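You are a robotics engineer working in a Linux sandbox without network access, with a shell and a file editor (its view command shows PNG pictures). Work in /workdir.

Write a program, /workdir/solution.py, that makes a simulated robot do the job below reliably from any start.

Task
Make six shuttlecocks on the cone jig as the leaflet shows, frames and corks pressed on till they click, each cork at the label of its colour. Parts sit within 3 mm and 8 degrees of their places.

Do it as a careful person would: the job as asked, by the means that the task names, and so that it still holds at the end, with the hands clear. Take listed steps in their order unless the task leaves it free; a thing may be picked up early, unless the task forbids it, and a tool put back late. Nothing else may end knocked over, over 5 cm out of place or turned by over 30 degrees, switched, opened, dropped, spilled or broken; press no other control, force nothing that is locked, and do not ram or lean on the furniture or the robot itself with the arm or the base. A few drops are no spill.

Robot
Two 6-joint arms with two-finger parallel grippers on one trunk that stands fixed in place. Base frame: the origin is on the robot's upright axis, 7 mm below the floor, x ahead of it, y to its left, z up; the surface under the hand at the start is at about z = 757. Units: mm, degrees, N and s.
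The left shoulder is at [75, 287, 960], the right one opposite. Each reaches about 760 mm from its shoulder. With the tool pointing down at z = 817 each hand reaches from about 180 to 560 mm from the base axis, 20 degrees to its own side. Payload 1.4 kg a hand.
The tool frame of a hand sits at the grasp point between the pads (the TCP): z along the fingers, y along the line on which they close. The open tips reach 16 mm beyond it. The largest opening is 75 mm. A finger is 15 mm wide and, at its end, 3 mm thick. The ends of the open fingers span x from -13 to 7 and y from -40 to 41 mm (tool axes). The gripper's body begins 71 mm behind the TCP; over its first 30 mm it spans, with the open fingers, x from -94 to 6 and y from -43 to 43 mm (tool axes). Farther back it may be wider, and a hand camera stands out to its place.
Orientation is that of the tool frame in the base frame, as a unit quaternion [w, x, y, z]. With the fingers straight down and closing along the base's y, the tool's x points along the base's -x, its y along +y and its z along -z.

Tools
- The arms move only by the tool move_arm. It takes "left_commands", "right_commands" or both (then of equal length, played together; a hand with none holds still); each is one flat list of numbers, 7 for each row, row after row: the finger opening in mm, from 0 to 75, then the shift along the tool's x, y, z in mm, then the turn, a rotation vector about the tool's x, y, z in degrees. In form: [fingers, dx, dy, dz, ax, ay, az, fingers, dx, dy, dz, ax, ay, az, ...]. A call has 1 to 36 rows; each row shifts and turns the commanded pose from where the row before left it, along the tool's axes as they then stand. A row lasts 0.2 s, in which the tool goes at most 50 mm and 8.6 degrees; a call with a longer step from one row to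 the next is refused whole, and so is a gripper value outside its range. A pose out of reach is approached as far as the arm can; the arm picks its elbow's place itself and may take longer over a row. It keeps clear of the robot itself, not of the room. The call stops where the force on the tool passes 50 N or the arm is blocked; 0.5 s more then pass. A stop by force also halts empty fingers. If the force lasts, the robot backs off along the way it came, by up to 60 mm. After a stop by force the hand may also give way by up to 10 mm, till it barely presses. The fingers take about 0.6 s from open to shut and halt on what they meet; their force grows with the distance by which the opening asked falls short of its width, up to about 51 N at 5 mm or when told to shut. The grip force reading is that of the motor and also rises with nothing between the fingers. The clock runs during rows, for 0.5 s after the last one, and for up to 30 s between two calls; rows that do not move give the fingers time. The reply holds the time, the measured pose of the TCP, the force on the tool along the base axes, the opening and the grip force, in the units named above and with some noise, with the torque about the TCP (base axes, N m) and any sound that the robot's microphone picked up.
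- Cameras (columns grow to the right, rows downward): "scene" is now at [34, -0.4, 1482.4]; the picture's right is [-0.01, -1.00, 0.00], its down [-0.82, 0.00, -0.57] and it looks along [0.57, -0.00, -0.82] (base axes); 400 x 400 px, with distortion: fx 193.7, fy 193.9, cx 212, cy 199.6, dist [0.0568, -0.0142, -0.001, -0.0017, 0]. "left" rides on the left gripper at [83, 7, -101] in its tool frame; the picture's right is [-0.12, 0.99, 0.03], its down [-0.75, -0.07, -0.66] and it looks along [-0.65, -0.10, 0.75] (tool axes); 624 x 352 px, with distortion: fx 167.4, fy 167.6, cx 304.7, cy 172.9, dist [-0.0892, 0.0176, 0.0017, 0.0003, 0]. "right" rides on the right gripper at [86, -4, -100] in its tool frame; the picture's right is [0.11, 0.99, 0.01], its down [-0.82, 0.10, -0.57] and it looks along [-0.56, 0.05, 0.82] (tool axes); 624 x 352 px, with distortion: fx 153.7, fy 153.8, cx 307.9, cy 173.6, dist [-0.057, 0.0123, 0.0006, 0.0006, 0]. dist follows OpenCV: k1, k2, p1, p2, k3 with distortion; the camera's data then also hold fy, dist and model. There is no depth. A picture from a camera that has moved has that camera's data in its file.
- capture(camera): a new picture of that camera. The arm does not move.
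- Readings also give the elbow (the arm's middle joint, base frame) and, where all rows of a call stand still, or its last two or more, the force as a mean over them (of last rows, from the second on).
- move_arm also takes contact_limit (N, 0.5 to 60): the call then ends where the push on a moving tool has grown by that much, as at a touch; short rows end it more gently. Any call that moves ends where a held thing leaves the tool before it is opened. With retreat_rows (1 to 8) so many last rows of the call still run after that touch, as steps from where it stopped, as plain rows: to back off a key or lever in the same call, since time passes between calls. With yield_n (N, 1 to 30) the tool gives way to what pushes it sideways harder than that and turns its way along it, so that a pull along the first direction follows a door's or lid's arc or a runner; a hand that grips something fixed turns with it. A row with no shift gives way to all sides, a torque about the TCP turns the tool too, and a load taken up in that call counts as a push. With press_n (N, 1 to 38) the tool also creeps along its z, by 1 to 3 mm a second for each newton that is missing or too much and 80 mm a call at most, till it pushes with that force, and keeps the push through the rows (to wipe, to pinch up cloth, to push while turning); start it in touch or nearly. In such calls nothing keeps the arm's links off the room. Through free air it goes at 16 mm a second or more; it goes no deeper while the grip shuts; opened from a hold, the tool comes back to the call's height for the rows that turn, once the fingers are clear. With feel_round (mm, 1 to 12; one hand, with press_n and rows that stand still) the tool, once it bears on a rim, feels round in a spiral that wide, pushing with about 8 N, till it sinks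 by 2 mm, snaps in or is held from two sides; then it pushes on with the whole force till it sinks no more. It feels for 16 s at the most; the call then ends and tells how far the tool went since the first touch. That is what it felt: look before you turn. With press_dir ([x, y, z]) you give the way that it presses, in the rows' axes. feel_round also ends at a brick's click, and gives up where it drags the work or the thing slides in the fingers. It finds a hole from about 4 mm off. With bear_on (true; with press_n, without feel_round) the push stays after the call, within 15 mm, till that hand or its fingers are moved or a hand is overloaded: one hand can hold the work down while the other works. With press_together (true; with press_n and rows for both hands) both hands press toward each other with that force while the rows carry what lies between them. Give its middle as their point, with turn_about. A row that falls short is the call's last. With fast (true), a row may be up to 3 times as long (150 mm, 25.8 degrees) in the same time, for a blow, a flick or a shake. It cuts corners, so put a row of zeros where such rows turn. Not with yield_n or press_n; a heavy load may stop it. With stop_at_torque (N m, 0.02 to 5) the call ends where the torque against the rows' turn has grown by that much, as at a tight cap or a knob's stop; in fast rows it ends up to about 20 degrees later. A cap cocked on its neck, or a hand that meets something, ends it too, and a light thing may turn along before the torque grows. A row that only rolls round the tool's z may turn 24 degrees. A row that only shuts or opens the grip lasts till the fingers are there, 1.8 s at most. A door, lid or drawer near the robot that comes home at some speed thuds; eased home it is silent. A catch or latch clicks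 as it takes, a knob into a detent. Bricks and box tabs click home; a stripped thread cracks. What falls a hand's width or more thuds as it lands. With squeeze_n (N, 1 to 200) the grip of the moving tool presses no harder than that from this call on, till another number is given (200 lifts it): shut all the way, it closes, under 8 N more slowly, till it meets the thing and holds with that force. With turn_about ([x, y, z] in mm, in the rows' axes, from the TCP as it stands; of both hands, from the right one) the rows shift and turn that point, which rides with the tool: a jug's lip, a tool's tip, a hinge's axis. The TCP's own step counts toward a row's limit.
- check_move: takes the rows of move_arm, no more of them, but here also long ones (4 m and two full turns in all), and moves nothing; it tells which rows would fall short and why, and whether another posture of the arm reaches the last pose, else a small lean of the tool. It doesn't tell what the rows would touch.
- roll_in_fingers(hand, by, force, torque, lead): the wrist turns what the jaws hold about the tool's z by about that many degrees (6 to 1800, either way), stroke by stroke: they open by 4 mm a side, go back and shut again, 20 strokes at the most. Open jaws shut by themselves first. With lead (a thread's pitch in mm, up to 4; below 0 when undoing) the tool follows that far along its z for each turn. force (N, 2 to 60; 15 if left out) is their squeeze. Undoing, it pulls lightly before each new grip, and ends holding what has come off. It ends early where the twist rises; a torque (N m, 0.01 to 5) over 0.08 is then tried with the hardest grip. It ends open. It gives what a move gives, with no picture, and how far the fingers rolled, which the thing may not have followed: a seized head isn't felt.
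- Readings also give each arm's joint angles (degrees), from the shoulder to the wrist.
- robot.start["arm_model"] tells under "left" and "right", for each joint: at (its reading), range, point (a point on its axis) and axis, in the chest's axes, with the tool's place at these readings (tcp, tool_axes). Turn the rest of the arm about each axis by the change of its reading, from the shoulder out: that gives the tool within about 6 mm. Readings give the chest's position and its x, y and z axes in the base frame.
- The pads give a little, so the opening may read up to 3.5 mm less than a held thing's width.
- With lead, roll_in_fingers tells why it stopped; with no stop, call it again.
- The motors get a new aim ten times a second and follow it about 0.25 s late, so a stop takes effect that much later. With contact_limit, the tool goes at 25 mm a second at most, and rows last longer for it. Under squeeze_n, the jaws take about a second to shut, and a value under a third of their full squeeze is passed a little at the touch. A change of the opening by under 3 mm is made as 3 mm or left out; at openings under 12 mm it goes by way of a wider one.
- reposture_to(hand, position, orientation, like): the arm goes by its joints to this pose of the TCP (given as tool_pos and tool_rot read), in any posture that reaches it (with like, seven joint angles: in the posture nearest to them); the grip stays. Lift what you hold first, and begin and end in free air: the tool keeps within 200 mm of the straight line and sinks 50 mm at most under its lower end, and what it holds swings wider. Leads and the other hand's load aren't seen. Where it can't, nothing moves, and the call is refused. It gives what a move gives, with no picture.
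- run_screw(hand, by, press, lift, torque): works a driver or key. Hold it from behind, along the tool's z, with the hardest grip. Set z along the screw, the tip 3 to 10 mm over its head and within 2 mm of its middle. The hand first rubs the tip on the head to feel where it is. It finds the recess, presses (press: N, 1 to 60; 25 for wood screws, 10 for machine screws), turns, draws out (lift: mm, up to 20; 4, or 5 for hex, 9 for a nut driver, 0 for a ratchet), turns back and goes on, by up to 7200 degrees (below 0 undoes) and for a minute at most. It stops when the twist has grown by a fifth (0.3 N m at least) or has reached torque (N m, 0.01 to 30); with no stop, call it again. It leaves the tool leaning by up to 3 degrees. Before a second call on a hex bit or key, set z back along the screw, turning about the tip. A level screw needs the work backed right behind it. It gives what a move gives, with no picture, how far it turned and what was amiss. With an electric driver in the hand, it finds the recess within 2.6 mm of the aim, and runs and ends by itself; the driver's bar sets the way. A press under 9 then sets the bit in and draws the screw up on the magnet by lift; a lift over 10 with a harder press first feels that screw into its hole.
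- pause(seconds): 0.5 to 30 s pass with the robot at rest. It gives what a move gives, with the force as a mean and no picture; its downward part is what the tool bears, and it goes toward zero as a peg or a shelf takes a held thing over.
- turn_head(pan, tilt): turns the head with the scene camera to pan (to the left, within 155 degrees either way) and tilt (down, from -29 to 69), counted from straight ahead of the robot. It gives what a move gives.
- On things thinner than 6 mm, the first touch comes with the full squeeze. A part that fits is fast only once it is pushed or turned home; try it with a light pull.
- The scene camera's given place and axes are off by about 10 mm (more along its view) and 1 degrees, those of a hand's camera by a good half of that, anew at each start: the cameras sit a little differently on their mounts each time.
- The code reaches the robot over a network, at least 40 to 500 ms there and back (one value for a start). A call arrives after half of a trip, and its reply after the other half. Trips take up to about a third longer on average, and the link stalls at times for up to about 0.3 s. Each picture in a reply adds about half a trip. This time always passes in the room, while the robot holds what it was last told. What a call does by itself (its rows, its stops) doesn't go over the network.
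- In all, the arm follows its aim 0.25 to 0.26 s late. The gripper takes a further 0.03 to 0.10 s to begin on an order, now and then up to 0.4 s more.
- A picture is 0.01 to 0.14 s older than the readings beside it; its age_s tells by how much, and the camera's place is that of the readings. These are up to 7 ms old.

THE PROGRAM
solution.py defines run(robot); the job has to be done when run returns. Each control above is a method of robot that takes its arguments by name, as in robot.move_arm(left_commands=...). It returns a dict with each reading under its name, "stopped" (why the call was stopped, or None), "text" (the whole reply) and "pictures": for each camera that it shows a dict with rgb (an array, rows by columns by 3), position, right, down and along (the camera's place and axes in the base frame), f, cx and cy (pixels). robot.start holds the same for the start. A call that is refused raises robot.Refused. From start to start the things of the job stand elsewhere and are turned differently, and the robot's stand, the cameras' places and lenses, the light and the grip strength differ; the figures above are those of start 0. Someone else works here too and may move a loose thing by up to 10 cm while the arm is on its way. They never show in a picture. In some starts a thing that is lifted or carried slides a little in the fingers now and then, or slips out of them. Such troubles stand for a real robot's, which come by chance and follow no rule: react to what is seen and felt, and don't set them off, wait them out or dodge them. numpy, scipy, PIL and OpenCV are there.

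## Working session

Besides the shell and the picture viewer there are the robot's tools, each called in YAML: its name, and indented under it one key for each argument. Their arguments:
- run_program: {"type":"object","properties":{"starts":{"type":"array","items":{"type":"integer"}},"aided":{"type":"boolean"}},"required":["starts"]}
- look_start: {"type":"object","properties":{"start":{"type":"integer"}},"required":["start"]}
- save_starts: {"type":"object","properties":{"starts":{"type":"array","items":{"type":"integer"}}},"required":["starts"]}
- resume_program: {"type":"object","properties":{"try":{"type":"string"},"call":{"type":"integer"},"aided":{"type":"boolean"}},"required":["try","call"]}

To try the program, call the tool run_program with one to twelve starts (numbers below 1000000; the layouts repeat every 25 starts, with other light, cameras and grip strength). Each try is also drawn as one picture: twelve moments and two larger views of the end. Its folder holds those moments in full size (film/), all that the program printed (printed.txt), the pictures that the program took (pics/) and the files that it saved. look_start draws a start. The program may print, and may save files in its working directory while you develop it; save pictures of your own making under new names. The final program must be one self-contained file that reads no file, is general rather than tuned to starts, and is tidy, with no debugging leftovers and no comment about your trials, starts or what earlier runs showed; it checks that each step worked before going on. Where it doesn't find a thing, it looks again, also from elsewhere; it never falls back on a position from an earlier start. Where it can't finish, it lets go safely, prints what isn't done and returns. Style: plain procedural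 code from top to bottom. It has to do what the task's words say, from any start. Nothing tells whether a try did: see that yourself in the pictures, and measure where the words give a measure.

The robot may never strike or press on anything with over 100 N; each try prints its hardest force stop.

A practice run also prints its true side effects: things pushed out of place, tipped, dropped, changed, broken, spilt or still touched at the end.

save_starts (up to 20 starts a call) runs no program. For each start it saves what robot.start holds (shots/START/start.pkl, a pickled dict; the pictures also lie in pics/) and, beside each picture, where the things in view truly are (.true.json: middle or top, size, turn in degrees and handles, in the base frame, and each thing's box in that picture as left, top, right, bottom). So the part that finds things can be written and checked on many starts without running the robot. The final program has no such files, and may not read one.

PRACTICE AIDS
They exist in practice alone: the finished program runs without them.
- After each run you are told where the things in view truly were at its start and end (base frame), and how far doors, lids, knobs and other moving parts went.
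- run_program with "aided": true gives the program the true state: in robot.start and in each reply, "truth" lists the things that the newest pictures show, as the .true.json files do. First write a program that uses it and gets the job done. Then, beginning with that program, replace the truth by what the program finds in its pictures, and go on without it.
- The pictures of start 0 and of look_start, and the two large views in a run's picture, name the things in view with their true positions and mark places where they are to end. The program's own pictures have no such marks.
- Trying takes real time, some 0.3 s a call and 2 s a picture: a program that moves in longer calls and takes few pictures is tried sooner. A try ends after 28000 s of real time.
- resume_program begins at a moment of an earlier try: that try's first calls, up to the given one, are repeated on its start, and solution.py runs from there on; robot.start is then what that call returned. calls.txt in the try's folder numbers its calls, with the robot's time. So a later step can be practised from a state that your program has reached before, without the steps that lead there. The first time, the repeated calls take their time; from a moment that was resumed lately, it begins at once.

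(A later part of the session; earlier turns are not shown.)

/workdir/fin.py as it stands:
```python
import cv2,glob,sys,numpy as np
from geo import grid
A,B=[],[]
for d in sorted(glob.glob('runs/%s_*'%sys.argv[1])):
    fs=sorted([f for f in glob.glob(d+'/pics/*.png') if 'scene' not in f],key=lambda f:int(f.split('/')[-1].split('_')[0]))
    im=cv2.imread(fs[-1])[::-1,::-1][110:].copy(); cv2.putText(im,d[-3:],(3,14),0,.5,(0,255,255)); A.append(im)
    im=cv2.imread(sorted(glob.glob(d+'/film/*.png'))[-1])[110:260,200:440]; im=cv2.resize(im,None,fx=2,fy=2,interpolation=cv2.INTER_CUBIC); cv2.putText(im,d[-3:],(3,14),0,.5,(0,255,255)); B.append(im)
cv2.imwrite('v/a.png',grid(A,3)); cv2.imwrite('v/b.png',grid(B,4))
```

run_program:
  starts: [412,413,414,415,416,417,418,419,420,421,422,423]

```text
start 412: the program ran to its end; ended at 1063 s after 499 calls; force stops 0; side effects: none; picture: runs/048_start412/film.png
truly, at the start (base frame, mm): feather crown middle [414.0, 243.0, 768.0], turned -161.0 degrees; feather crown middle [294.0, 144.0, 768.0], turned 63.0 degrees; feather crown middle [305.0, 333.0, 768.0], turned -126.0 degrees; feather crown middle [658.0, 326.0, 768.0], turned -31.0 degrees; feather crown middle [538.0, 284.0, 768.0], turned -24.0 degrees; feather crown middle [654.0, -297.0, 768.0], turned 160.0 degrees; nylon frame middle [305.0, -67.0, 769.0], turned -127.0 degrees; green-striped cork middle [272.0, -237.0, 760.0], turned -64.0 degrees; nylon frame middle [291.0, -186.0, 769.0], turned 86.0 degrees; green-striped cork middle [420.0, -356.0, 760.0], turned -57.0 degrees; nylon frame middle [527.0, 367.0, 769.0], turned -16.0 degrees; blue-striped cork middle [419.0, -445.0, 760.0], turned 65.0 degrees; nylon frame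 middle [472.0, -254.0, 769.0], turned 167.0 degrees; blue-striped cork middle [269.0, -288.0, 760.0], turned -49.0 degrees; nylon frame middle [567.0, -73.0, 769.0], turned 128.0 degrees; red-striped cork middle [315.0, -454.0, 760.0], turned 121.0 degrees
truly, at the end (base frame, mm): feather crown middle [417.0, 128.0, 782.0], turned 178.0 degrees; feather crown middle [486.0, -63.0, 782.0], turned 18.0 degrees; feather crown middle [399.0, -54.0, 782.0], turned -177.0 degrees; feather crown middle [408.0, 37.0, 782.0], turned -69.0 degrees; feather crown middle [503.0, 120.0, 782.0], turned -43.0 degrees; feather crown middle [494.0, 29.0, 782.0], turned 180.0 degrees; nylon frame middle [503.0, 120.0, 817.0], turned -94.0 degrees; green-striped cork middle [503.0, 120.0, 842.0], turned -19.0 degrees; nylon frame middle [399.0, -54.0, 817.0], turned 96.0 degrees; green-striped cork middle [417.0, 128.0, 842.0], turned 1.0 degrees; nylon frame middle [417.0, 128.0, 817.0], turned -49.0 degrees; blue-striped cork middle [494.0, 29.0, 842.0], turned 124.0 degrees; nylon frame middle [408.0, 37.0, 817.0], turned -154.0 degrees; blue-striped cork middle [408.0, 37.0, 842.0], turned -54.0 degrees; nylon frame middle [494.0, 29.0, 817.0], turned 143.0 degrees; red-striped cork middle [486.0, -63.0, 842.0], turned -180.0 degrees

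start 413: the program ran to its end; ended at 1267 s after 563 calls; force stops 0; side effects: none; picture: runs/048_start413/film.png
truly, at the start (base frame, mm): feather crown middle [261.0, 22.0, 759.0], turned -91.0 degrees; feather crown middle [595.0, -160.0, 759.0], turned 15.0 degrees; feather crown middle [367.0, 308.0, 759.0], turned -11.0 degrees; feather crown middle [277.0, 414.0, 759.0], turned 3.0 degrees; feather crown middle [279.0, 307.0, 759.0], turned -153.0 degrees; feather crown middle [503.0, 391.0, 759.0], turned -127.0 degrees; nylon frame middle [284.0, -64.0, 759.0], turned -112.0 degrees; green-striped cork middle [488.0, -223.0, 751.0], turned 155.0 degrees; nylon frame middle [315.0, -124.0, 759.0], turned 12.0 degrees; green-striped cork middle [500.0, -142.0, 751.0], turned 22.0 degrees; nylon frame middle [463.0, -78.0, 759.0], turned -13.0 degrees; blue-striped cork middle [458.0, -278.0, 751.0], turned 17.0 degrees; nylon frame middle [376.0, -125.0, 759.0], turned 151.0 degrees; blue-striped cork middle [398.0, -281.0, 751.0], turned -121.0 degrees; nylon frame middle [540.0, -60.0, 759.0], turned 46.0 degrees; red-striped cork middle [353.0, -212.0, 751.0], turned 102.0 degrees
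truly, at the end (base frame, mm): feather crown middle [496.0, 20.0, 773.0], turned -68.0 degrees; feather crown middle [402.0, 100.0, 773.0], turned 54.0 degrees; feather crown middle [478.0, 199.0, 773.0], turned -20.0 degrees; feather crown middle [411.0, 10.0, 773.0], turned -67.0 degrees; feather crown middle [487.0, 110.0, 773.0], turned 168.0 degrees; feather crown middle [392.0, 190.0, 773.0], turned -154.0 degrees; nylon frame middle [487.0, 110.0, 808.0], turned -76.0 degrees; green-striped cork middle [478.0, 199.0, 832.0], turned -121.0 degrees; nylon frame middle [392.0, 190.0, 808.0], turned 53.0 degrees; green-striped cork middle [392.0, 190.0, 832.0], turned 96.0 degrees; nylon frame middle [411.0, 10.0, 808.0], turned -2.0 degrees; blue-striped cork middle [487.0, 110.0, 832.0], turned 102.0 degrees; nylon frame middle [496.0, 20.0, 808.0], turned 171.0 degrees; blue-striped cork middle [402.0, 100.0, 832.0], turned -75.0 degrees; nylon frame middle [402.0, 100.0, 808.0], turned 69.0 degrees; red-striped cork middle [411.0, 10.0, 832.0], turned 127.0 degrees

start 414: the program ran to its end; ended at 1356 s after 570 calls; force stops 0; side effects: none; picture: runs/048_start414/film.png
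truly, at the start (base frame, mm): feather crown middle [428.0, -193.0, 781.0], turned 93.0 degrees; feather crown middle [633.0, -244.0, 781.0], turned -66.0 degrees; feather crown middle [452.0, 274.0, 781.0], turned -127.0 degrees; feather crown middle [558.0, 386.0, 781.0], turned 74.0 degrees; feather crown middle [632.0, -120.0, 781.0], turned 25.0 degrees; feather crown middle [332.0, 122.0, 781.0], turned -81.0 degrees; nylon frame middle [363.0, -2.0, 781.0], turned -128.0 degrees; green-striped cork middle [401.0, -354.0, 772.0], turned 22.0 degrees; nylon frame middle [333.0, -171.0, 781.0], turned -133.0 degrees; green-striped cork middle [573.0, -336.0, 772.0], turned -49.0 degrees; nylon frame middle [512.0, -113.0, 781.0], turned 137.0 degrees; blue-striped cork middle [374.0, -293.0, 772.0], turned -98.0 degrees; nylon frame middle [273.0, 394.0, 781.0], turned 155.0 degrees; blue-striped cork middle [424.0, -264.0, 772.0], turned -79.0 degrees; nylon frame middle [634.0, 262.0, 781.0], turned 80.0 degrees; red-striped cork middle [694.0, -173.0, 772.0], turned -61.0 degrees
truly, at the end (base frame, mm): feather crown middle [472.0, -27.0, 797.0], turned 110.0 degrees; feather crown middle [463.0, 76.0, 797.0], turned -24.0 degrees; feather crown middle [551.0, 186.0, 797.0], turned -138.0 degrees; feather crown middle [455.0, 179.0, 797.0], turned 45.0 degrees; feather crown middle [568.0, -18.0, 797.0], turned 33.0 degrees; feather crown middle [560.0, 84.0, 797.0], turned -71.0 degrees; nylon frame middle [455.0, 179.0, 836.0], turned -100.0 degrees; green-striped cork middle [455.0, 179.0, 864.0], turned 109.0 degrees; nylon frame middle [568.0, -18.0, 836.0], turned -131.0 degrees; green-striped cork middle [551.0, 186.0, 864.0], turned 40.0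 degrees; nylon frame middle [472.0, -27.0, 836.0], turned 149.0 degrees; blue-striped cork middle [560.0, 84.0, 864.0], turned -21.0 degrees; nylon frame middle [551.0, 186.0, 836.0], turned 118.0 degrees; blue-striped cork middle [463.0, 76.0, 864.0], turned -42.0 degrees; nylon frame middle [560.0, 84.0, 836.0], turned 60.0 degrees; red-striped cork middle [472.0, -27.0, 864.0], turned -55.0 degrees

start 415: the program ran to its end; ended at 1458 s after 611 calls; force stops 0; side effects: none; picture: runs/048_start415/film.png
truly, at the start (base frame, mm): feather crown middle [330.0, 58.0, 778.0], turned -109.0 degrees; feather crown middle [527.0, -150.0, 778.0], turned -4.0 degrees; feather crown middle [537.0, 249.0, 778.0], turned 59.0 degrees; feather crown middle [456.0, 399.0, 778.0], turned -62.0 degrees; feather crown middle [622.0, 259.0, 778.0], turned -12.0 degrees; feather crown middle [390.0, -253.0, 778.0], turned -37.0 degrees; nylon frame middle [392.0, -171.0, 778.0], turned 173.0 degrees; green-striped cork middle [353.0, -354.0, 769.0], turned -126.0 degrees; nylon frame middle [353.0, 324.0, 778.0], turned -119.0 degrees; green-striped cork middle [488.0, -445.0, 769.0], turned -79.0 degrees; nylon frame middle [362.0, 189.0, 778.0], turned 10.0 degrees; blue-striped cork middle [464.0, -389.0, 769.0], turned 23.0 degrees; nylon frame middle [498.0, -244.0, 778.0], turned -161.0 degrees; blue-striped cork middle [515.0, -303.0, 769.0], turned -165.0 degrees; nylon frame middle [661.0, -124.0, 778.0], turned -24.0 degrees; red-striped cork middle [614.0, -266.0, 769.0], turned -155.0 degrees
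truly, at the end (base frame, mm): feather crown middle [491.0, 153.0, 793.0], turned -92.0 degrees; feather crown middle [591.0, -42.0, 793.0], turned 1.0 degrees; feather crown middle [494.0, 55.0, 793.0], turned 36.0 degrees; feather crown middle [584.0, 156.0, 793.0], turned -78.0 degrees; feather crown middle [588.0, 57.0, 793.0], turned -35.0 degrees; feather crown middle [498.0, -44.0, 793.0], turned -13.0 degrees; nylon frame middle [588.0, 57.0, 831.0], turned -159.0 degrees; green-striped cork middle [491.0, 153.0, 858.0], turned -47.0 degrees; nylon frame middle [491.0, 153.0, 831.0], turned -144.0 degrees; green-striped cork middle [584.0, 156.0, 858.0], turned 15.0 degrees; nylon frame middle [494.0, 55.0, 831.0], turned 0.0 degrees; blue-striped cork middle [588.0, 57.0, 858.0], turned 115.0 degrees; nylon frame middle [498.0, -44.0, 831.0], turned -139.0 degrees; blue-striped cork middle [494.0, 55.0, 858.0], turned -104.0 degrees; nylon frame middle [591.0, -42.0, 831.0], turned -16.0 degrees; red-striped cork middle [591.0, -42.0, 858.0], turned -134.0 degrees

start 416: the program ran to its end; ended at 1294 s after 577 calls; force stops 0; side effects: none; picture: runs/048_start416/film.png
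truly, at the start (base frame, mm): feather crown middle [596.0, 364.0, 765.0], turned -52.0 degrees; feather crown middle [373.0, 318.0, 765.0], turned -57.0 degrees; feather crown middle [380.0, 12.0, 765.0], turned 149.0 degrees; feather crown middle [396.0, -278.0, 765.0], turned 107.0 degrees; feather crown middle [615.0, 262.0, 765.0], turned 79.0 degrees; feather crown middle [760.0, 269.0, 765.0], turned 128.0 degrees; nylon frame middle [369.0, -117.0, 765.0], turned -78.0 degrees; green-striped cork middle [439.0, -376.0, 756.0], turned -108.0 degrees; nylon frame middle [498.0, 226.0, 765.0], turned 24.0 degrees; green-striped cork middle [327.0, -451.0, 756.0], turned 6.0 degrees; nylon frame middle [565.0, -170.0, 765.0], turned -86.0 degrees; blue-striped cork middle [671.0, -347.0, 756.0], turned 4.0 degrees; nylon frame middle [509.0, -180.0, 765.0], turned -27.0 degrees; blue-striped cork middle [554.0, -466.0, 756.0], turned 159.0 degrees; nylon frame middle [479.0, -264.0, 765.0], turned -73.0 degrees; red-striped cork middle [326.0, -277.0, 756.0], turned -173.0 degrees
truly, at the end (base frame, mm): feather crown middle [583.0, 12.0, 779.0], turned -75.0 degrees; feather crown middle [502.0, 111.0, 779.0], turned -82.0 degrees; feather crown middle [577.0, -80.0, 779.0], turned 123.0 degrees; feather crown middle [489.0, -74.0, 779.0], turned 131.0 degrees; feather crown middle [588.0, 105.0, 779.0], turned 63.0 degrees; feather crown middle [495.0, 18.0, 779.0], turned 82.0 degrees; nylon frame middle [588.0, 105.0, 814.0], turned -44.0 degrees; green-striped cork middle [588.0, 105.0, 840.0], turned -22.0 degrees; nylon frame middle [502.0, 111.0, 814.0], turned 11.0 degrees; green-striped cork middle [502.0, 111.0, 840.0], turned 109.0 degrees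; nylon frame middle [583.0, 12.0, 814.0], turned -70.0 degrees; blue-striped cork middle [583.0, 12.0, 840.0], turned 40.0 degrees; nylon frame middle [495.0, 18.0, 814.0], turned -5.0 degrees; blue-striped cork middle [495.0, 18.0, 840.0], turned -145.0 degrees; nylon frame middle [577.0, -80.0, 814.0], turned -53.0 degrees; red-striped cork middle [489.0, -74.0, 840.0], turned -151.0 degrees

start 417: the program ran to its end; ended at 1266 s after 559 calls; force stops 0; side effects: none; picture: runs/048_start417/film.png
truly, at the start (base frame, mm): feather crown middle [584.0, 373.0, 779.0], turned -56.0 degrees; feather crown middle [409.0, 388.0, 779.0], turned -66.0 degrees; feather crown middle [497.0, -238.0, 779.0], turned -157.0 degrees; feather crown middle [554.0, 250.0, 779.0], turned -106.0 degrees; feather crown middle [687.0, 306.0, 779.0], turned 106.0 degrees; feather crown middle [418.0, 255.0, 779.0], turned -143.0 degrees; nylon frame middle [362.0, -110.0, 779.0], turned 101.0 degrees; green-striped cork middle [522.0, -353.0, 770.0], turned -113.0 degrees; nylon frame middle [390.0, 91.0, 779.0], turned -65.0 degrees; green-striped cork middle [587.0, -361.0, 770.0], turned -25.0 degrees; nylon frame middle [494.0, -156.0, 779.0], turned -93.0 degrees; blue-striped cork middle [427.0, -295.0, 770.0], turned -10.0 degrees; nylon frame middle [417.0, -214.0, 779.0], turned -32.0 degrees; blue-striped cork middle [316.0, -157.0, 770.0], turned 78.0 degrees; nylon frame middle [643.0, -207.0, 779.0], turned 123.0 degrees; red-striped cork middle [481.0, -329.0, 770.0], turned 136.0 degrees
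truly, at the end (base frame, mm): feather crown middle [496.0, -51.0, 795.0], turned -101.0 degrees; feather crown middle [519.0, 153.0, 795.0], turned -96.0 degrees; feather crown middle [593.0, -62.0, 795.0], turned -143.0 degrees; feather crown middle [616.0, 142.0, 795.0], turned -116.0 degrees; feather crown middle [605.0, 41.0, 795.0], turned 70.0 degrees; feather crown middle [507.0, 51.0, 795.0], turned -161.0 degrees; nylon frame middle [616.0, 142.0, 834.0], turned 138.0 degrees; green-striped cork middle [616.0, 142.0, 863.0], turned -29.0 degrees; nylon frame middle [519.0, 153.0, 834.0], turned -51.0 degrees; green-striped cork middle [519.0, 153.0, 863.0], turned 57.0 degrees; nylon frame middle [496.0, -51.0, 834.0], turned -78.0 degrees; blue-striped cork middle [507.0, 51.0, 863.0], turned 27.0 degrees; nylon frame middle [605.0, 41.0, 834.0], turned -4.0 degrees; blue-striped cork middle [605.0, 41.0, 863.0], turned 113.0 degrees; nylon frame middle [593.0, -62.0, 834.0], turned 140.0 degrees; red-striped cork middle [593.0, -62.0, 863.0], turned 164.0 degrees

start 418: the program ran to its end; ended at 1588 s after 640 calls; force stops 0; side effects: none; picture: runs/048_start418/film.png
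truly, at the start (base frame, mm): feather crown middle [592.0, -169.0, 777.0], turned -169.0 degrees; feather crown middle [495.0, 383.0, 777.0], turned -54.0 degrees; feather crown middle [367.0, -147.0, 777.0], turned -129.0 degrees; feather crown middle [563.0, 267.0, 777.0], turned 132.0 degrees; feather crown middle [687.0, 84.0, 777.0], turned 169.0 degrees; feather crown middle [697.0, 333.0, 777.0], turned -10.0 degrees; nylon frame middle [363.0, 229.0, 778.0], turned 165.0 degrees; green-striped cork middle [663.0, -190.0, 768.0], turned -20.0 degrees; nylon frame middle [380.0, -239.0, 778.0], turned -108.0 degrees; green-striped cork middle [424.0, -410.0, 768.0], turned 40.0 degrees; nylon frame middle [334.0, -10.0, 778.0], turned -106.0 degrees; blue-striped cork middle [475.0, -323.0, 768.0], turned -3.0 degrees; nylon frame middle [459.0, -120.0, 778.0], turned -34.0 degrees; blue-striped cork middle [332.0, -282.0, 768.0], turned -38.0 degrees; nylon frame middle [360.0, 76.0, 778.0], turned -19.0 degrees; red-striped cork middle [391.0, -311.0, 768.0], turned 119.0 degrees
truly, at the end (base frame, mm): feather crown middle [586.0, -48.0, 793.0], turned -162.0 degrees; feather crown middle [496.0, 62.0, 793.0], turned -92.0 degrees; feather crown middle [601.0, 157.0, 793.0], turned -89.0 degrees; feather crown middle [504.0, 165.0, 793.0], turned 121.0 degrees; feather crown middle [594.0, 55.0, 793.0], turned 164.0 degrees; feather crown middle [488.0, -40.0, 793.0], turned -52.0 degrees; nylon frame middle [601.0, 157.0, 832.0], turned 165.0 degrees; green-striped cork middle [601.0, 157.0, 861.0], turned 46.0 degrees; nylon frame middle [586.0, -48.0, 832.0], turned -88.0 degrees; green-striped cork middle [504.0, 165.0, 861.0], turned 134.0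 degrees; nylon frame middle [496.0, 62.0, 832.0], turned -86.0 degrees; blue-striped cork middle [594.0, 55.0, 861.0], turned 66.0 degrees; nylon frame middle [594.0, 55.0, 832.0], turned -11.0 degrees; blue-striped cork middle [496.0, 62.0, 861.0], turned 27.0 degrees; nylon frame middle [504.0, 165.0, 832.0], turned 2.0 degrees; red-striped cork middle [488.0, -40.0, 861.0], turned 152.0 degrees

start 419: the program ran to its end; ended at 1240 s after 582 calls; force stops 0; side effects: none; picture: runs/048_start419/film.png
truly, at the start (base frame, mm): feather crown middle [347.0, 135.0, 781.0], turned 136.0 degrees; feather crown middle [286.0, 444.0, 781.0], turned 16.0 degrees; feather crown middle [447.0, 326.0, 781.0], turned 13.0 degrees; feather crown middle [335.0, 275.0, 781.0], turned 157.0 degrees; feather crown middle [565.0, 335.0, 781.0], turned 17.0 degrees; feather crown middle [646.0, 428.0, 781.0], turned -127.0 degrees; nylon frame middle [377.0, -87.0, 781.0], turned -57.0 degrees; green-striped cork middle [754.0, -156.0, 772.0], turned 155.0 degrees; nylon frame middle [356.0, -148.0, 781.0], turned 163.0 degrees; green-striped cork middle [578.0, -229.0, 772.0], turned -69.0 degrees; nylon frame middle [459.0, -83.0, 781.0], turned 137.0 degrees; blue-striped cork middle [491.0, -339.0, 772.0], turned 150.0 degrees; nylon frame middle [434.0, -179.0, 781.0], turned -98.0 degrees; blue-striped cork middle [728.0, -223.0, 772.0], turned -44.0 degrees; nylon frame middle [535.0, -80.0, 781.0], turned -157.0 degrees; red-striped cork middle [410.0, -249.0, 772.0], turned 157.0 degrees
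truly, at the end (base frame, mm): feather crown middle [467.0, 11.0, 796.0], turned 129.0 degrees; feather crown middle [458.0, 111.0, 796.0], turned -8.0 degrees; feather crown middle [448.0, 210.0, 796.0], turned 3.0 degrees; feather crown middle [543.0, 219.0, 796.0], turned 154.0 degrees; feather crown middle [552.0, 120.0, 796.0], turned -5.0 degrees; feather crown middle [562.0, 21.0, 796.0], turned -169.0 degrees; nylon frame middle [448.0, 210.0, 834.0], turned -22.0 degrees; green-striped cork middle [448.0, 210.0, 862.0], turned -134.0 degrees; nylon frame middle [552.0, 120.0, 834.0], turned -158.0 degrees; green-striped cork middle [543.0, 219.0, 862.0], turned 14.0 degrees; nylon frame middle [543.0, 219.0, 834.0], turned 171.0 degrees; blue-striped cork middle [552.0, 120.0, 862.0], turned -131.0 degrees; nylon frame middle [562.0, 21.0, 834.0], turned -82.0 degrees; blue-striped cork middle [458.0, 111.0, 862.0], turned 7.0 degrees; nylon frame middle [467.0, 11.0, 834.0], turned -146.0 degrees; red-striped cork middle [467.0, 11.0, 862.0], turned -173.0 degrees

start 420: the program ran to its end; ended at 1411 s after 546 calls; force stops 0; side effects: none; picture: runs/048_start420/film.png
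truly, at the start (base frame, mm): feather crown middle [644.0, 323.0, 764.0], turned 120.0 degrees; feather crown middle [382.0, 142.0, 764.0], turned -77.0 degrees; feather crown middle [369.0, -172.0, 764.0], turned -29.0 degrees; feather crown middle [449.0, -202.0, 764.0], turned -134.0 degrees; feather crown middle [662.0, 216.0, 764.0], turned 33.0 degrees; feather crown middle [495.0, 245.0, 764.0], turned 35.0 degrees; nylon frame middle [376.0, -93.0, 764.0], turned -27.0 degrees; green-striped cork middle [356.0, -318.0, 755.0], turned 92.0 degrees; nylon frame middle [399.0, 41.0, 764.0], turned 152.0 degrees; green-striped cork middle [423.0, -267.0, 755.0], turned 153.0 degrees; nylon frame middle [501.0, -157.0, 764.0], turned 99.0 degrees; blue-striped cork middle [667.0, -300.0, 755.0], turned 47.0 degrees; nylon frame middle [476.0, 394.0, 764.0], turned 75.0 degrees; blue-striped cork middle [366.0, -427.0, 755.0], turned 50.0 degrees; nylon frame middle [581.0, -155.0, 764.0], turned 17.0 degrees; red-striped cork middle [519.0, -461.0, 755.0], turned 152.0 degrees
truly, at the end (base frame, mm): feather crown middle [630.0, 126.0, 779.0], turned 90.0 degrees; feather crown middle [525.0, 38.0, 779.0], turned -75.0 degrees; feather crown middle [514.0, -61.0, 779.0], turned -24.0 degrees; feather crown middle [607.0, -71.0, 779.0], turned -129.0 degrees; feather crown middle [619.0, 28.0, 779.0], turned 16.0 degrees; feather crown middle [536.0, 137.0, 779.0], turned 27.0 degrees; nylon frame middle [630.0, 126.0, 817.0], turned 7.0 degrees; green-striped cork middle [536.0, 137.0, 845.0], turned 162.0 degrees; nylon frame middle [536.0, 137.0, 817.0], turned 177.0 degrees; green-striped cork middle [630.0, 126.0, 845.0], turned -139.0 degrees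; nylon frame middle [619.0, 28.0, 817.0], turned 119.0 degrees; blue-striped cork middle [619.0, 28.0, 845.0], turned 78.0 degrees; nylon frame middle [525.0, 38.0, 817.0], turned 47.0 degrees; blue-striped cork middle [525.0, 38.0, 845.0], turned 110.0 degrees; nylon frame middle [607.0, -71.0, 817.0], turned 27.0 degrees; red-striped cork middle [607.0, -71.0, 845.0], turned -165.0 degrees

start 421: the program ran to its end; ended at 1187 s after 537 calls; force stops 0; side effects: none; picture: runs/048_start421/film.png
truly, at the start (base frame, mm): feather crown middle [387.0, 321.0, 774.0], turned 1.0 degrees; feather crown middle [273.0, 408.0, 774.0], turned 53.0 degrees; feather crown middle [253.0, 13.0, 774.0], turned 167.0 degrees; feather crown middle [568.0, 256.0, 774.0], turned 50.0 degrees; feather crown middle [560.0, -203.0, 774.0], turned 135.0 degrees; feather crown middle [412.0, -241.0, 774.0], turned -74.0 degrees; nylon frame middle [309.0, -166.0, 774.0], turned -70.0 degrees; green-striped cork middle [600.0, -283.0, 765.0], turned -49.0 degrees; nylon frame middle [333.0, -248.0, 774.0], turned -16.0 degrees; green-striped cork middle [391.0, -327.0, 765.0], turned 124.0 degrees; nylon frame middle [369.0, -175.0, 774.0], turned -21.0 degrees; blue-striped cork middle [443.0, -308.0, 765.0], turned 5.0 degrees; nylon frame middle [515.0, 396.0, 774.0], turned 69.0 degrees; blue-striped cork middle [499.0, -368.0, 765.0], turned -127.0 degrees; nylon frame middle [481.0, -166.0, 774.0], turned 41.0 degrees; red-striped cork middle [274.0, -383.0, 765.0], turned -75.0 degrees
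truly, at the end (base frame, mm): feather crown middle [393.0, -64.0, 790.0], turned -31.0 degrees; feather crown middle [393.0, 138.0, 790.0], turned -68.0 degrees; feather crown middle [489.0, 38.0, 790.0], turned -156.0 degrees; feather crown middle [489.0, 139.0, 790.0], turned 34.0 degrees; feather crown middle [489.0, -64.0, 790.0], turned 153.0 degrees; feather crown middle [393.0, 36.0, 790.0], turned -41.0 degrees; nylon frame middle [393.0, 138.0, 828.0], turned -35.0 degrees; green-striped cork middle [393.0, 138.0, 856.0], turned 1.0 degrees; nylon frame middle [393.0, -64.0, 828.0], turned 9.0 degrees; green-striped cork middle [489.0, 139.0, 856.0], turned -140.0 degrees; nylon frame middle [393.0, 36.0, 828.0], turned 1.0 degrees; blue-striped cork middle [393.0, 36.0, 856.0], turned 51.0 degrees; nylon frame middle [489.0, 139.0, 828.0], turned 51.0 degrees; blue-striped cork middle [489.0, 38.0, 856.0], turned -81.0 degrees; nylon frame middle [489.0, -64.0, 828.0], turned 49.0 degrees; red-striped cork middle [393.0, -64.0, 856.0], turned -4.0 degrees

start 422: the program ran to its end; ended at 1775 s after 719 calls; force stops 0; side effects: none; picture: runs/048_start422/film.png
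truly, at the start (base frame, mm): feather crown middle [352.0, 278.0, 775.0], turned -99.0 degrees; feather crown middle [358.0, -49.0, 775.0], turned -67.0 degrees; feather crown middle [344.0, -232.0, 775.0], turned 17.0 degrees; feather crown middle [514.0, 370.0, 775.0], turned -10.0 degrees; feather crown middle [342.0, 149.0, 775.0], turned 119.0 degrees; feather crown middle [405.0, -164.0, 775.0], turned -134.0 degrees; nylon frame middle [403.0, 380.0, 775.0], turned 85.0 degrees; green-striped cork middle [494.0, -457.0, 766.0], turned -94.0 degrees; nylon frame middle [508.0, 223.0, 775.0], turned -87.0 degrees; green-striped cork middle [430.0, -346.0, 766.0], turned 10.0 degrees; nylon frame middle [700.0, 266.0, 775.0], turned -63.0 degrees; blue-striped cork middle [404.0, -269.0, 766.0], turned 137.0 degrees; nylon frame middle [493.0, -153.0, 775.0], turned -7.0 degrees; blue-striped cork middle [562.0, -277.0, 766.0], turned 53.0 degrees; nylon frame middle [558.0, -177.0, 775.0], turned 3.0 degrees; red-striped cork middle [647.0, -324.0, 766.0], turned -23.0 degrees
truly, at the end (base frame, mm): feather crown middle [577.0, 130.0, 789.0], turned -106.0 degrees; feather crown middle [570.0, 32.0, 789.0], turned 110.0 degrees; feather crown middle [565.0, -67.0, 789.0], turned 30.0 degrees; feather crown middle [478.0, 37.0, 789.0], turned -49.0 degrees; feather crown middle [484.0, 136.0, 789.0], turned 127.0 degrees; feather crown middle [472.0, -61.0, 789.0], turned -122.0 degrees; nylon frame middle [577.0, 130.0, 827.0], turned 55.0 degrees; green-striped cork middle [577.0, 130.0, 854.0], turned 6.0 degrees; nylon frame middle [484.0, 136.0, 827.0], turned -97.0 degrees; green-striped cork middle [484.0, 136.0, 854.0], turned 93.0 degrees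; nylon frame middle [570.0, 32.0, 827.0], turned -90.0 degrees; blue-striped cork middle [478.0, 37.0, 854.0], turned 170.0 degrees; nylon frame middle [472.0, -61.0, 827.0], turned 5.0 degrees; blue-striped cork middle [570.0, 32.0, 854.0], turned 123.0 degrees; nylon frame middle [565.0, -67.0, 827.0], turned 13.0 degrees; red-striped cork middle [565.0, -67.0, 854.0], turned 4.0 degrees

start 423: the program ran to its end; ended at 1442 s after 588 calls; force stops 0; side effects: none; picture: runs/048_start423/film.png
truly, at the start (base frame, mm): feather crown middle [724.0, -52.0, 764.0], turned -44.0 degrees; feather crown middle [287.0, 431.0, 764.0], turned 154.0 degrees; feather crown middle [560.0, -196.0, 764.0], turned 118.0 degrees; feather crown middle [510.0, -82.0, 764.0], turned -80.0 degrees; feather crown middle [496.0, 318.0, 764.0], turned -39.0 degrees; feather crown middle [500.0, 424.0, 764.0], turned 55.0 degrees; nylon frame middle [435.0, -97.0, 764.0], turned -29.0 degrees; green-striped cork middle [693.0, -326.0, 756.0], turned 50.0 degrees; nylon frame middle [348.0, -124.0, 764.0], turned -21.0 degrees; green-striped cork middle [476.0, -206.0, 756.0], turned 11.0 degrees; nylon frame middle [289.0, 314.0, 764.0], turned -73.0 degrees; blue-striped cork middle [656.0, -266.0, 756.0], turned -76.0 degrees; nylon frame middle [357.0, 140.0, 764.0], turned -176.0 degrees; blue-striped cork middle [541.0, -287.0, 756.0], turned -73.0 degrees; nylon frame middle [573.0, -123.0, 764.0], turned -159.0 degrees; red-striped cork middle [720.0, -196.0, 756.0], turned -152.0 degrees
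truly, at the end (base frame, mm): feather crown middle [477.0, 103.0, 779.0], turned -4.0 degrees; feather crown middle [469.0, 200.0, 779.0], turned 125.0 degrees; feather crown middle [485.0, 8.0, 779.0], turned 141.0 degrees; feather crown middle [576.0, 16.0, 779.0], turned -71.0 degrees; feather crown middle [567.0, 111.0, 779.0], turned -60.0 degrees; feather crown middle [560.0, 207.0, 779.0], turned 29.0 degrees; nylon frame middle [567.0, 111.0, 815.0], turned -4.0 degrees; green-striped cork middle [469.0, 200.0, 842.0], turned 136.0 degrees; nylon frame middle [477.0, 103.0, 815.0], turned 15.0 degrees; green-striped cork middle [560.0, 207.0, 842.0], turned 79.0 degrees; nylon frame middle [560.0, 207.0, 815.0], turned -87.0 degrees; blue-striped cork middle [477.0, 103.0, 842.0], turned -35.0 degrees; nylon frame middle [576.0, 16.0, 815.0], turned -174.0 degrees; blue-striped cork middle [567.0, 111.0, 842.0], turned 5.0 degrees; nylon frame middle [485.0, 8.0, 815.0], turned -142.0 degrees; red-striped cork middle [576.0, 16.0, 842.0], turned -83.0 degrees
```

```bash
cd /workdir && python3 fin.py 048 && for d in runs/048_*; do echo "$d: $(wc -c < $d/printed.txt) bytes"; cat $d/printed.txt; done; ls runs/048_start422
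```

```text
runs/048_start412: 0 bytes
runs/048_start413: 0 bytes
runs/048_start414: 0 bytes
runs/048_start415: 0 bytes
runs/048_start416: 0 bytes
runs/048_start417: 0 bytes
runs/048_start418: 0 bytes
runs/048_start419: 0 bytes
runs/048_start420: 0 bytes
runs/048_start421: 0 bytes
runs/048_start422: 0 bytes
runs/048_start423: 0 bytes
calls.txt
film
film.png
pics
printed.txt
solution.py
```

View /workdir/v/a.png

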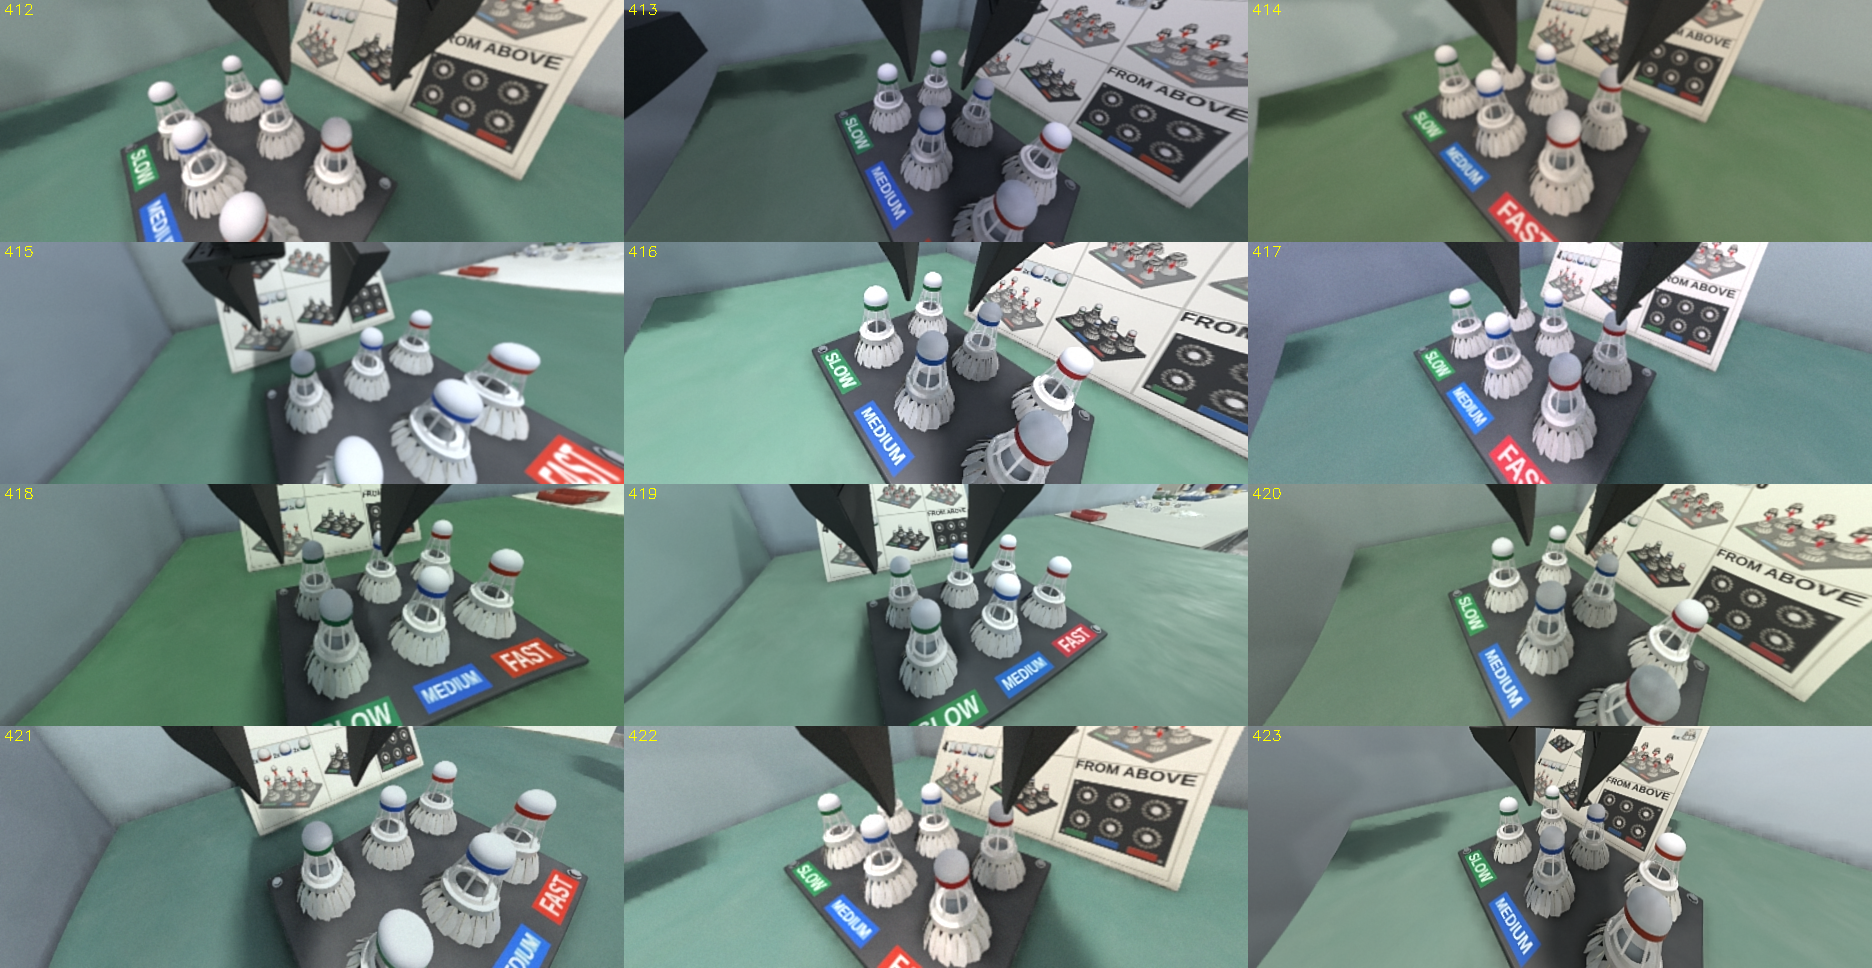

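View /workdir/v/b.png

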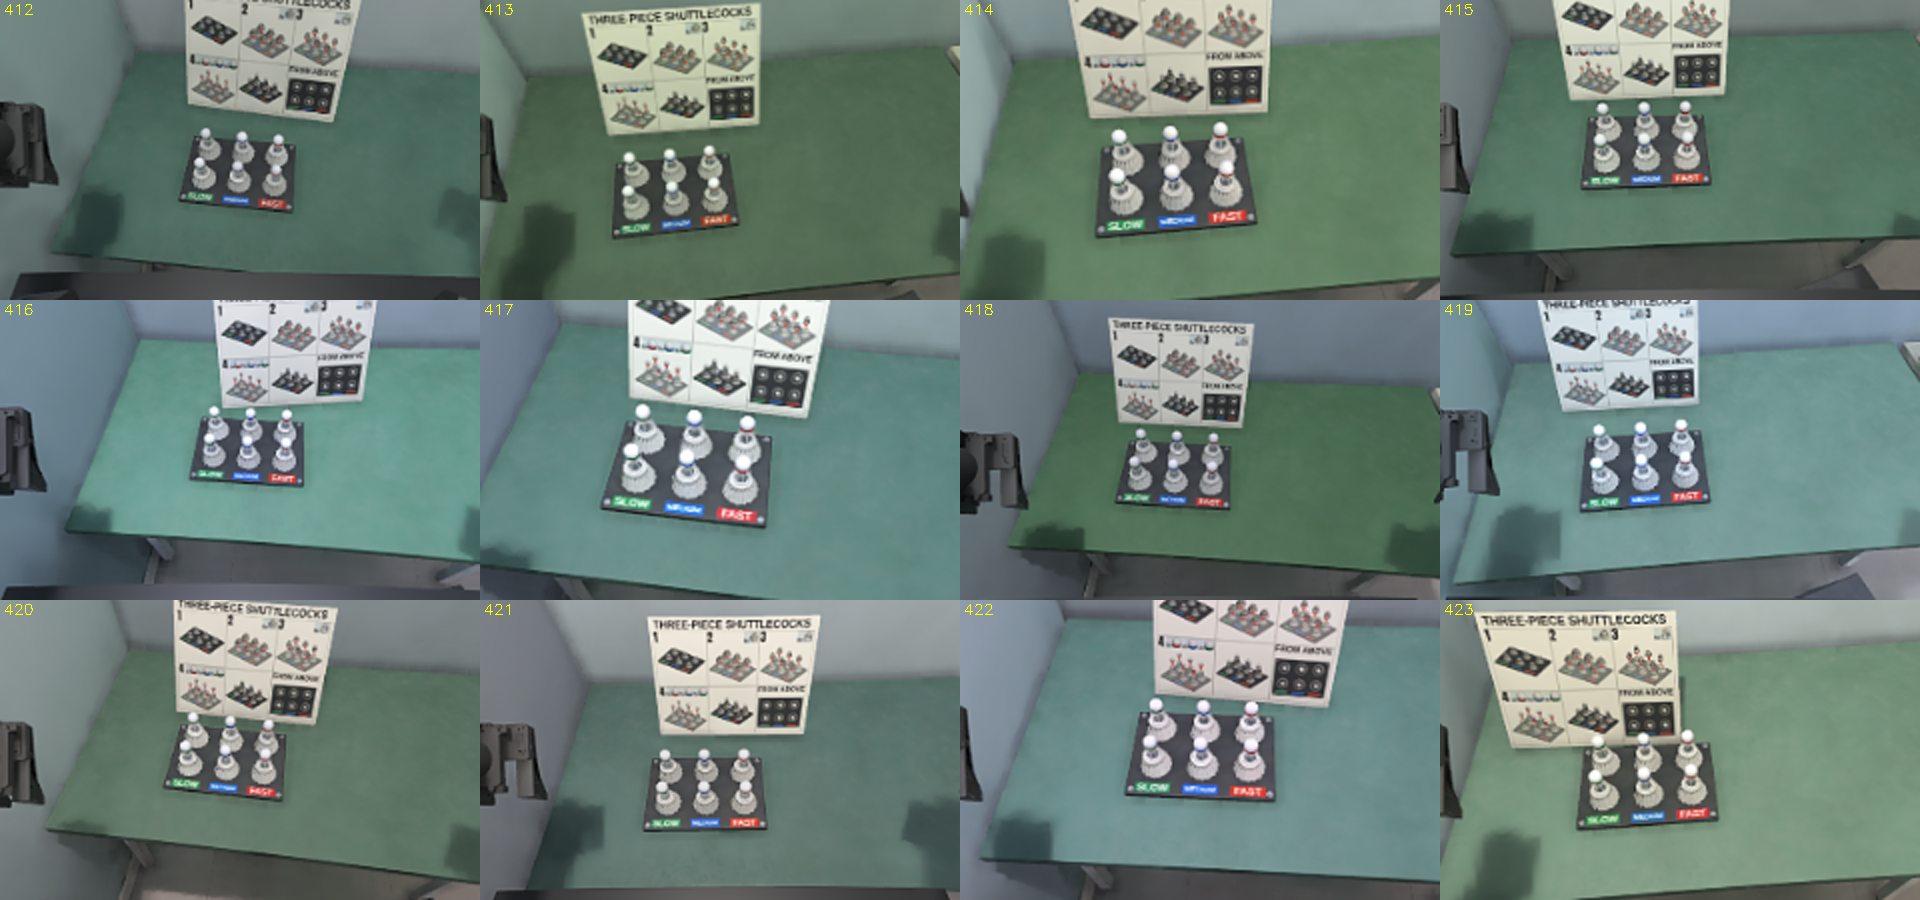

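```bash
cd /workdir && head -30 runs/047_start405/calls.txt; echo ...; for d in runs/047_* runs/048_*; do echo "$d $(wc -l < $d/calls.txt) $(awk '{print $NF}' $d/calls.txt | sort | uniq -c | tr -s ' \n' ' ')"; done; grep -il stop runs/047_start405/*.txt
```

```text
1 2.3 s move_arm
2 4.5 s move_arm
3 6.0 s turn_head
4 6.3 s capture
5 7.8 s capture
6 11.0 s move_arm
7 11.3 s capture
8 13.4 s move_arm
9 13.8 s capture
10 15.9 s move_arm
11 16.3 s capture
12 18.6 s move_arm
13 19.0 s capture
14 23.2 s move_arm
15 27.1 s move_arm
16 29.5 s move_arm
17 30.1 s capture
18 32.2 s move_arm
19 32.6 s capture
20 34.6 s move_arm
21 34.9 s capture
22 37.2 s move_arm
23 37.6 s capture
24 43.6 s move_arm
25 47.0 s move_arm
26 47.5 s capture
27 50.5 s move_arm
28 58.5 s move_arm
29 59.9 s move_arm
30 60.3 s capture
...
runs/047_start400 552  150 capture 401 move_arm 1 turn_head 
runs/047_start401 518  149 capture 368 move_arm 1 turn_head 
runs/047_start402 580  153 capture 426 move_arm 1 turn_head 
runs/047_start403 525  145 capture 379 move_arm 1 turn_head 
runs/047_start404 564  160 capture 403 move_arm 1 turn_head 
runs/047_start405 587  168 capture 418 move_arm 1 turn_head 
runs/047_start406 507  139 capture 367 move_arm 1 turn_head 
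runs/047_start407 575  154 capture 420 move_arm 1 turn_head 
runs/047_start408 510  147 capture 362 move_arm 1 turn_head 
runs/047_start409 566  153 capture 412 move_arm 1 turn_head 
runs/047_start410 644  183 capture 460 move_arm 1 turn_head 
runs/047_start411 555  161 capture 393 move_arm 1 turn_head 
runs/048_start412 499  142 capture 356 move_arm 1 turn_head 
runs/048_start413 563  152 capture 410 move_arm 1 turn_head 
runs/048_start414 570  161 capture 408 move_arm 1 turn_head 
runs/048_start415 611  164 capture 446 move_arm 1 turn_head 
runs/048_start416 577  161 capture 415 move_arm 1 turn_head 
runs/048_start417 559  160 capture 398 move_arm 1 turn_head 
runs/048_start418 640  173 capture 466 move_arm 1 turn_head 
runs/048_start419 582  155 capture 426 move_arm 1 turn_head 
runs/048_start420 546  146 capture 399 move_arm 1 turn_head 
runs/048_start421 537  146 capture 390 move_arm 1 turn_head 
runs/048_start422 719  194 capture 524 move_arm 1 turn_head 
runs/048_start423 588  164 capture 423 move_arm 1 turn_head 
```

```bash
cd /workdir && python3 pm.py 048_start422; echo; python3 pm.py 047_start405; echo; python3 pm.py 048_start418; echo; cat b.sh; cat xr.py | head -60; cat nn.sh rr.sh
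```

```text
4s 5s 7l 9l 11l 13l 17r 19r 21r 23r 26s 29r 30r 35l 37l 41l 45l 47l 49l 51l 55l 60r 62r 66r 70r 72r 76r 81l 83l 87l 93l 98s 102r 103r 108l 111l 114l 119r 122r 125r 131l 136l 141l 146l 149s 153r 154r 159l 162s 166r 167r 172l 175s 179r 180r 185l 188l 191l 195l 200l 204l 209l 212s 215l 217l 222l 226l 228l 230l 232l 236l 241r 243r 247r 251r 253r 255r 257r 261r 266l 268l 272l 276l 278l 280l 282l 286l 289l 291l 295l 299l 301l 303l 305l 309l 312l 314l 318l 322l 324l 335l 340r 342r 346r 350r 352r 363r 368l 370l 372l 377l 381l 386l 389l 391l 395l 399l 401l 409l 412l 414l 418l 422l 424l 434l 439r 441r 445r 449r 451r 453r 461r 464r 466r 470r 474r 476r 486r 489r 491r 495r 499r 501r 503r 505r 515r 518r 520r 524r 528r 533r 536r 538r 542r 547r 552r 557l 559l 563l 567l 569l 580l 586r 588r 592r 596r 601r 606l 608l 612l 616l 618l 620l 630l 635r 637r 641r 645r 647r 658r 663l 665l 669l 673l 675l 685l 690r 692r 696r 700r 702r 713r 714r 717r

4s 5s 7l 9l 11l 13l 17r 19r 21r 23r 26s 30r 32r 34r 39r 43r 45r 49r 55l 57l 59l 61l 65l 69l 71l 73l 75l 79l 82l 84l 86l 88l 93l 98l 103l 109r 111r 116r 120r 122r 124r 126r 130r 133r 135r 140r 144r 146r 148r 152r 157l 159l 163l 167l 169l 171l 173l 177l 182r 184r 188r 192r 194r 196r 198r 202r 205r 207r 212r 216r 218r 220r 226r 232l 234l 238l 242l 244l 246l 248l 254l 260r 262r 267r 271r 273r 280r 283r 285r 289r 293r 295r 297r 299r 305r 310l 312l 316l 320l 322l 324l 331l 336r 338r 342r 348r 350r 352r 358r 361r 363r 367r 371r 373r 384r 387r 389r 393r 397r 399r 410r 413r 415r 419r 423r 428r 431r 434s 437r 438r 441r 443r 447r 451r 456r 461l 463l 467l 471l 473l 475l 477l 479l 481l 483l 494l 499r 501r 505r 509r 511r 513r 524r 529l 531l 535l 539l 541l 543l 553l 558r 560r 564r 568r 570r 581r 582r 585r

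4s 5s 7l 9l 11l 13l 17r 19r 21r 23r 26s 30l 32l 37l 41l 43l 47l 50l 52l 59l 63l 68l 74r 76r 80r 84r 86r 90r 95l 97l 99l 101l 107l 111l 116l 119l 121l 125l 129l 131l 133l 135l 139l 142l 144l 148l 152l 154l 158l 161l 163l 167l 171l 173l 177l 180l 182l 186l 190l 192l 194l 196l 200l 203l 205l 209l 213l 215l 217l 219l 230l 235r 237r 241r 245r 247r 258r 264l 266l 268l 272l 276l 278l 289l 292l 294l 298l 302l 304l 306l 316l 319l 321l 325l 329l 331l 342l 348r 350r 354r 358r 360r 371r 374r 376r 380r 384r 386r 388r 390r 400r 403r 405r 409r 413r 418r 421r 423r 427r 432r 437r 440r 442r 446r 450r 455r 460l 462l 466l 470l 472l 474l 485l 491r 493r 495r 499r 503r 508r 513l 515l 519l 523l 525l 527l 529l 540l 543l 545l 549l 553l 555l 557l 559l 561l 563l 565l 576l 579l 581l 585l 589l 591l 602l 607r 609r 613r 617r 619r 629r 630r 635l 638l

#!/bin/bash
cd /workdir; cat src/p*.py dev.py "$@" > solution.py; python3 -c "import solution"
run = harness(run)
#!/bin/bash
# unusual notes only
/workdir/n.sh $1 | sed "s/[][,()']//g; s/  */ /g" | grep -vE '^[0-9]+ (peck 0|lowered|FEW MARKS 1|OVERVIEW True *$|calibrated|seen|END|overview 6 6 6 0|hover|held|fitted|pick|press [0-9.]+ True|set down.*True)' | cut -c1-${2:-130}
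#!/bin/bash
for d in /workdir/runs/$1*; do n=$(basename $d); echo "== $n"; /workdir/nn.sh $n ${2:-90} | grep -E "^[0-9]+ (FALLEN|TAKE|NO GRIP|LOST|NOT THERE|set down|HELD BACK|REACH|BAD|SEARCH|REFIT|STOP [^s]|NO WAY)" | sed -E 's/([0-9]{2,})\.[0-9]*/\1/g' | head -${3:-60} | paste -sd';' | sed 's/  */ /g'; done
```

```bash
cd /workdir && python3 pm.py 048_start422 0.6 5 81-217 && cp v/a.png v/p422.png && python3 pm.py 047_start405 0.6 5 82-103,413-456 && cp v/a.png v/p405.png; for d in runs/047_* runs/048_*; do n=$(basename $d); echo "$n: $(python3 pm.py $n | tr ' ' '\n' | grep s | paste -sd' ')"; done
```

```text
047_start400: 4s 5s 26s 32s
047_start401: 4s 5s 26s 42s
047_start402: 4s 5s 26s
047_start403: 4s 5s 26s
047_start404: 4s 5s 26s 106s
047_start405: 4s 5s 26s 434s
047_start406: 4s 5s 26s 53s
047_start407: 4s 5s 26s
047_start408: 4s 5s 26s
047_start409: 4s 5s 26s 122s
047_start410: 4s 5s 26s
047_start411: 4s 5s 26s 75s
048_start412: 4s 5s 26s
048_start413: 4s 5s 26s
048_start414: 4s 5s 26s 146s
048_start415: 4s 5s 26s 33s 193s
048_start416: 4s 5s 26s 40s
048_start417: 4s 5s 26s
048_start418: 4s 5s 26s
048_start419: 4s 5s 26s
048_start420: 4s 5s 26s
048_start421: 4s 5s 26s 38s
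048_start422: 4s 5s 26s 98s 149s 162s 175s 212s
048_start423: 4s 5s 26s 127s
```

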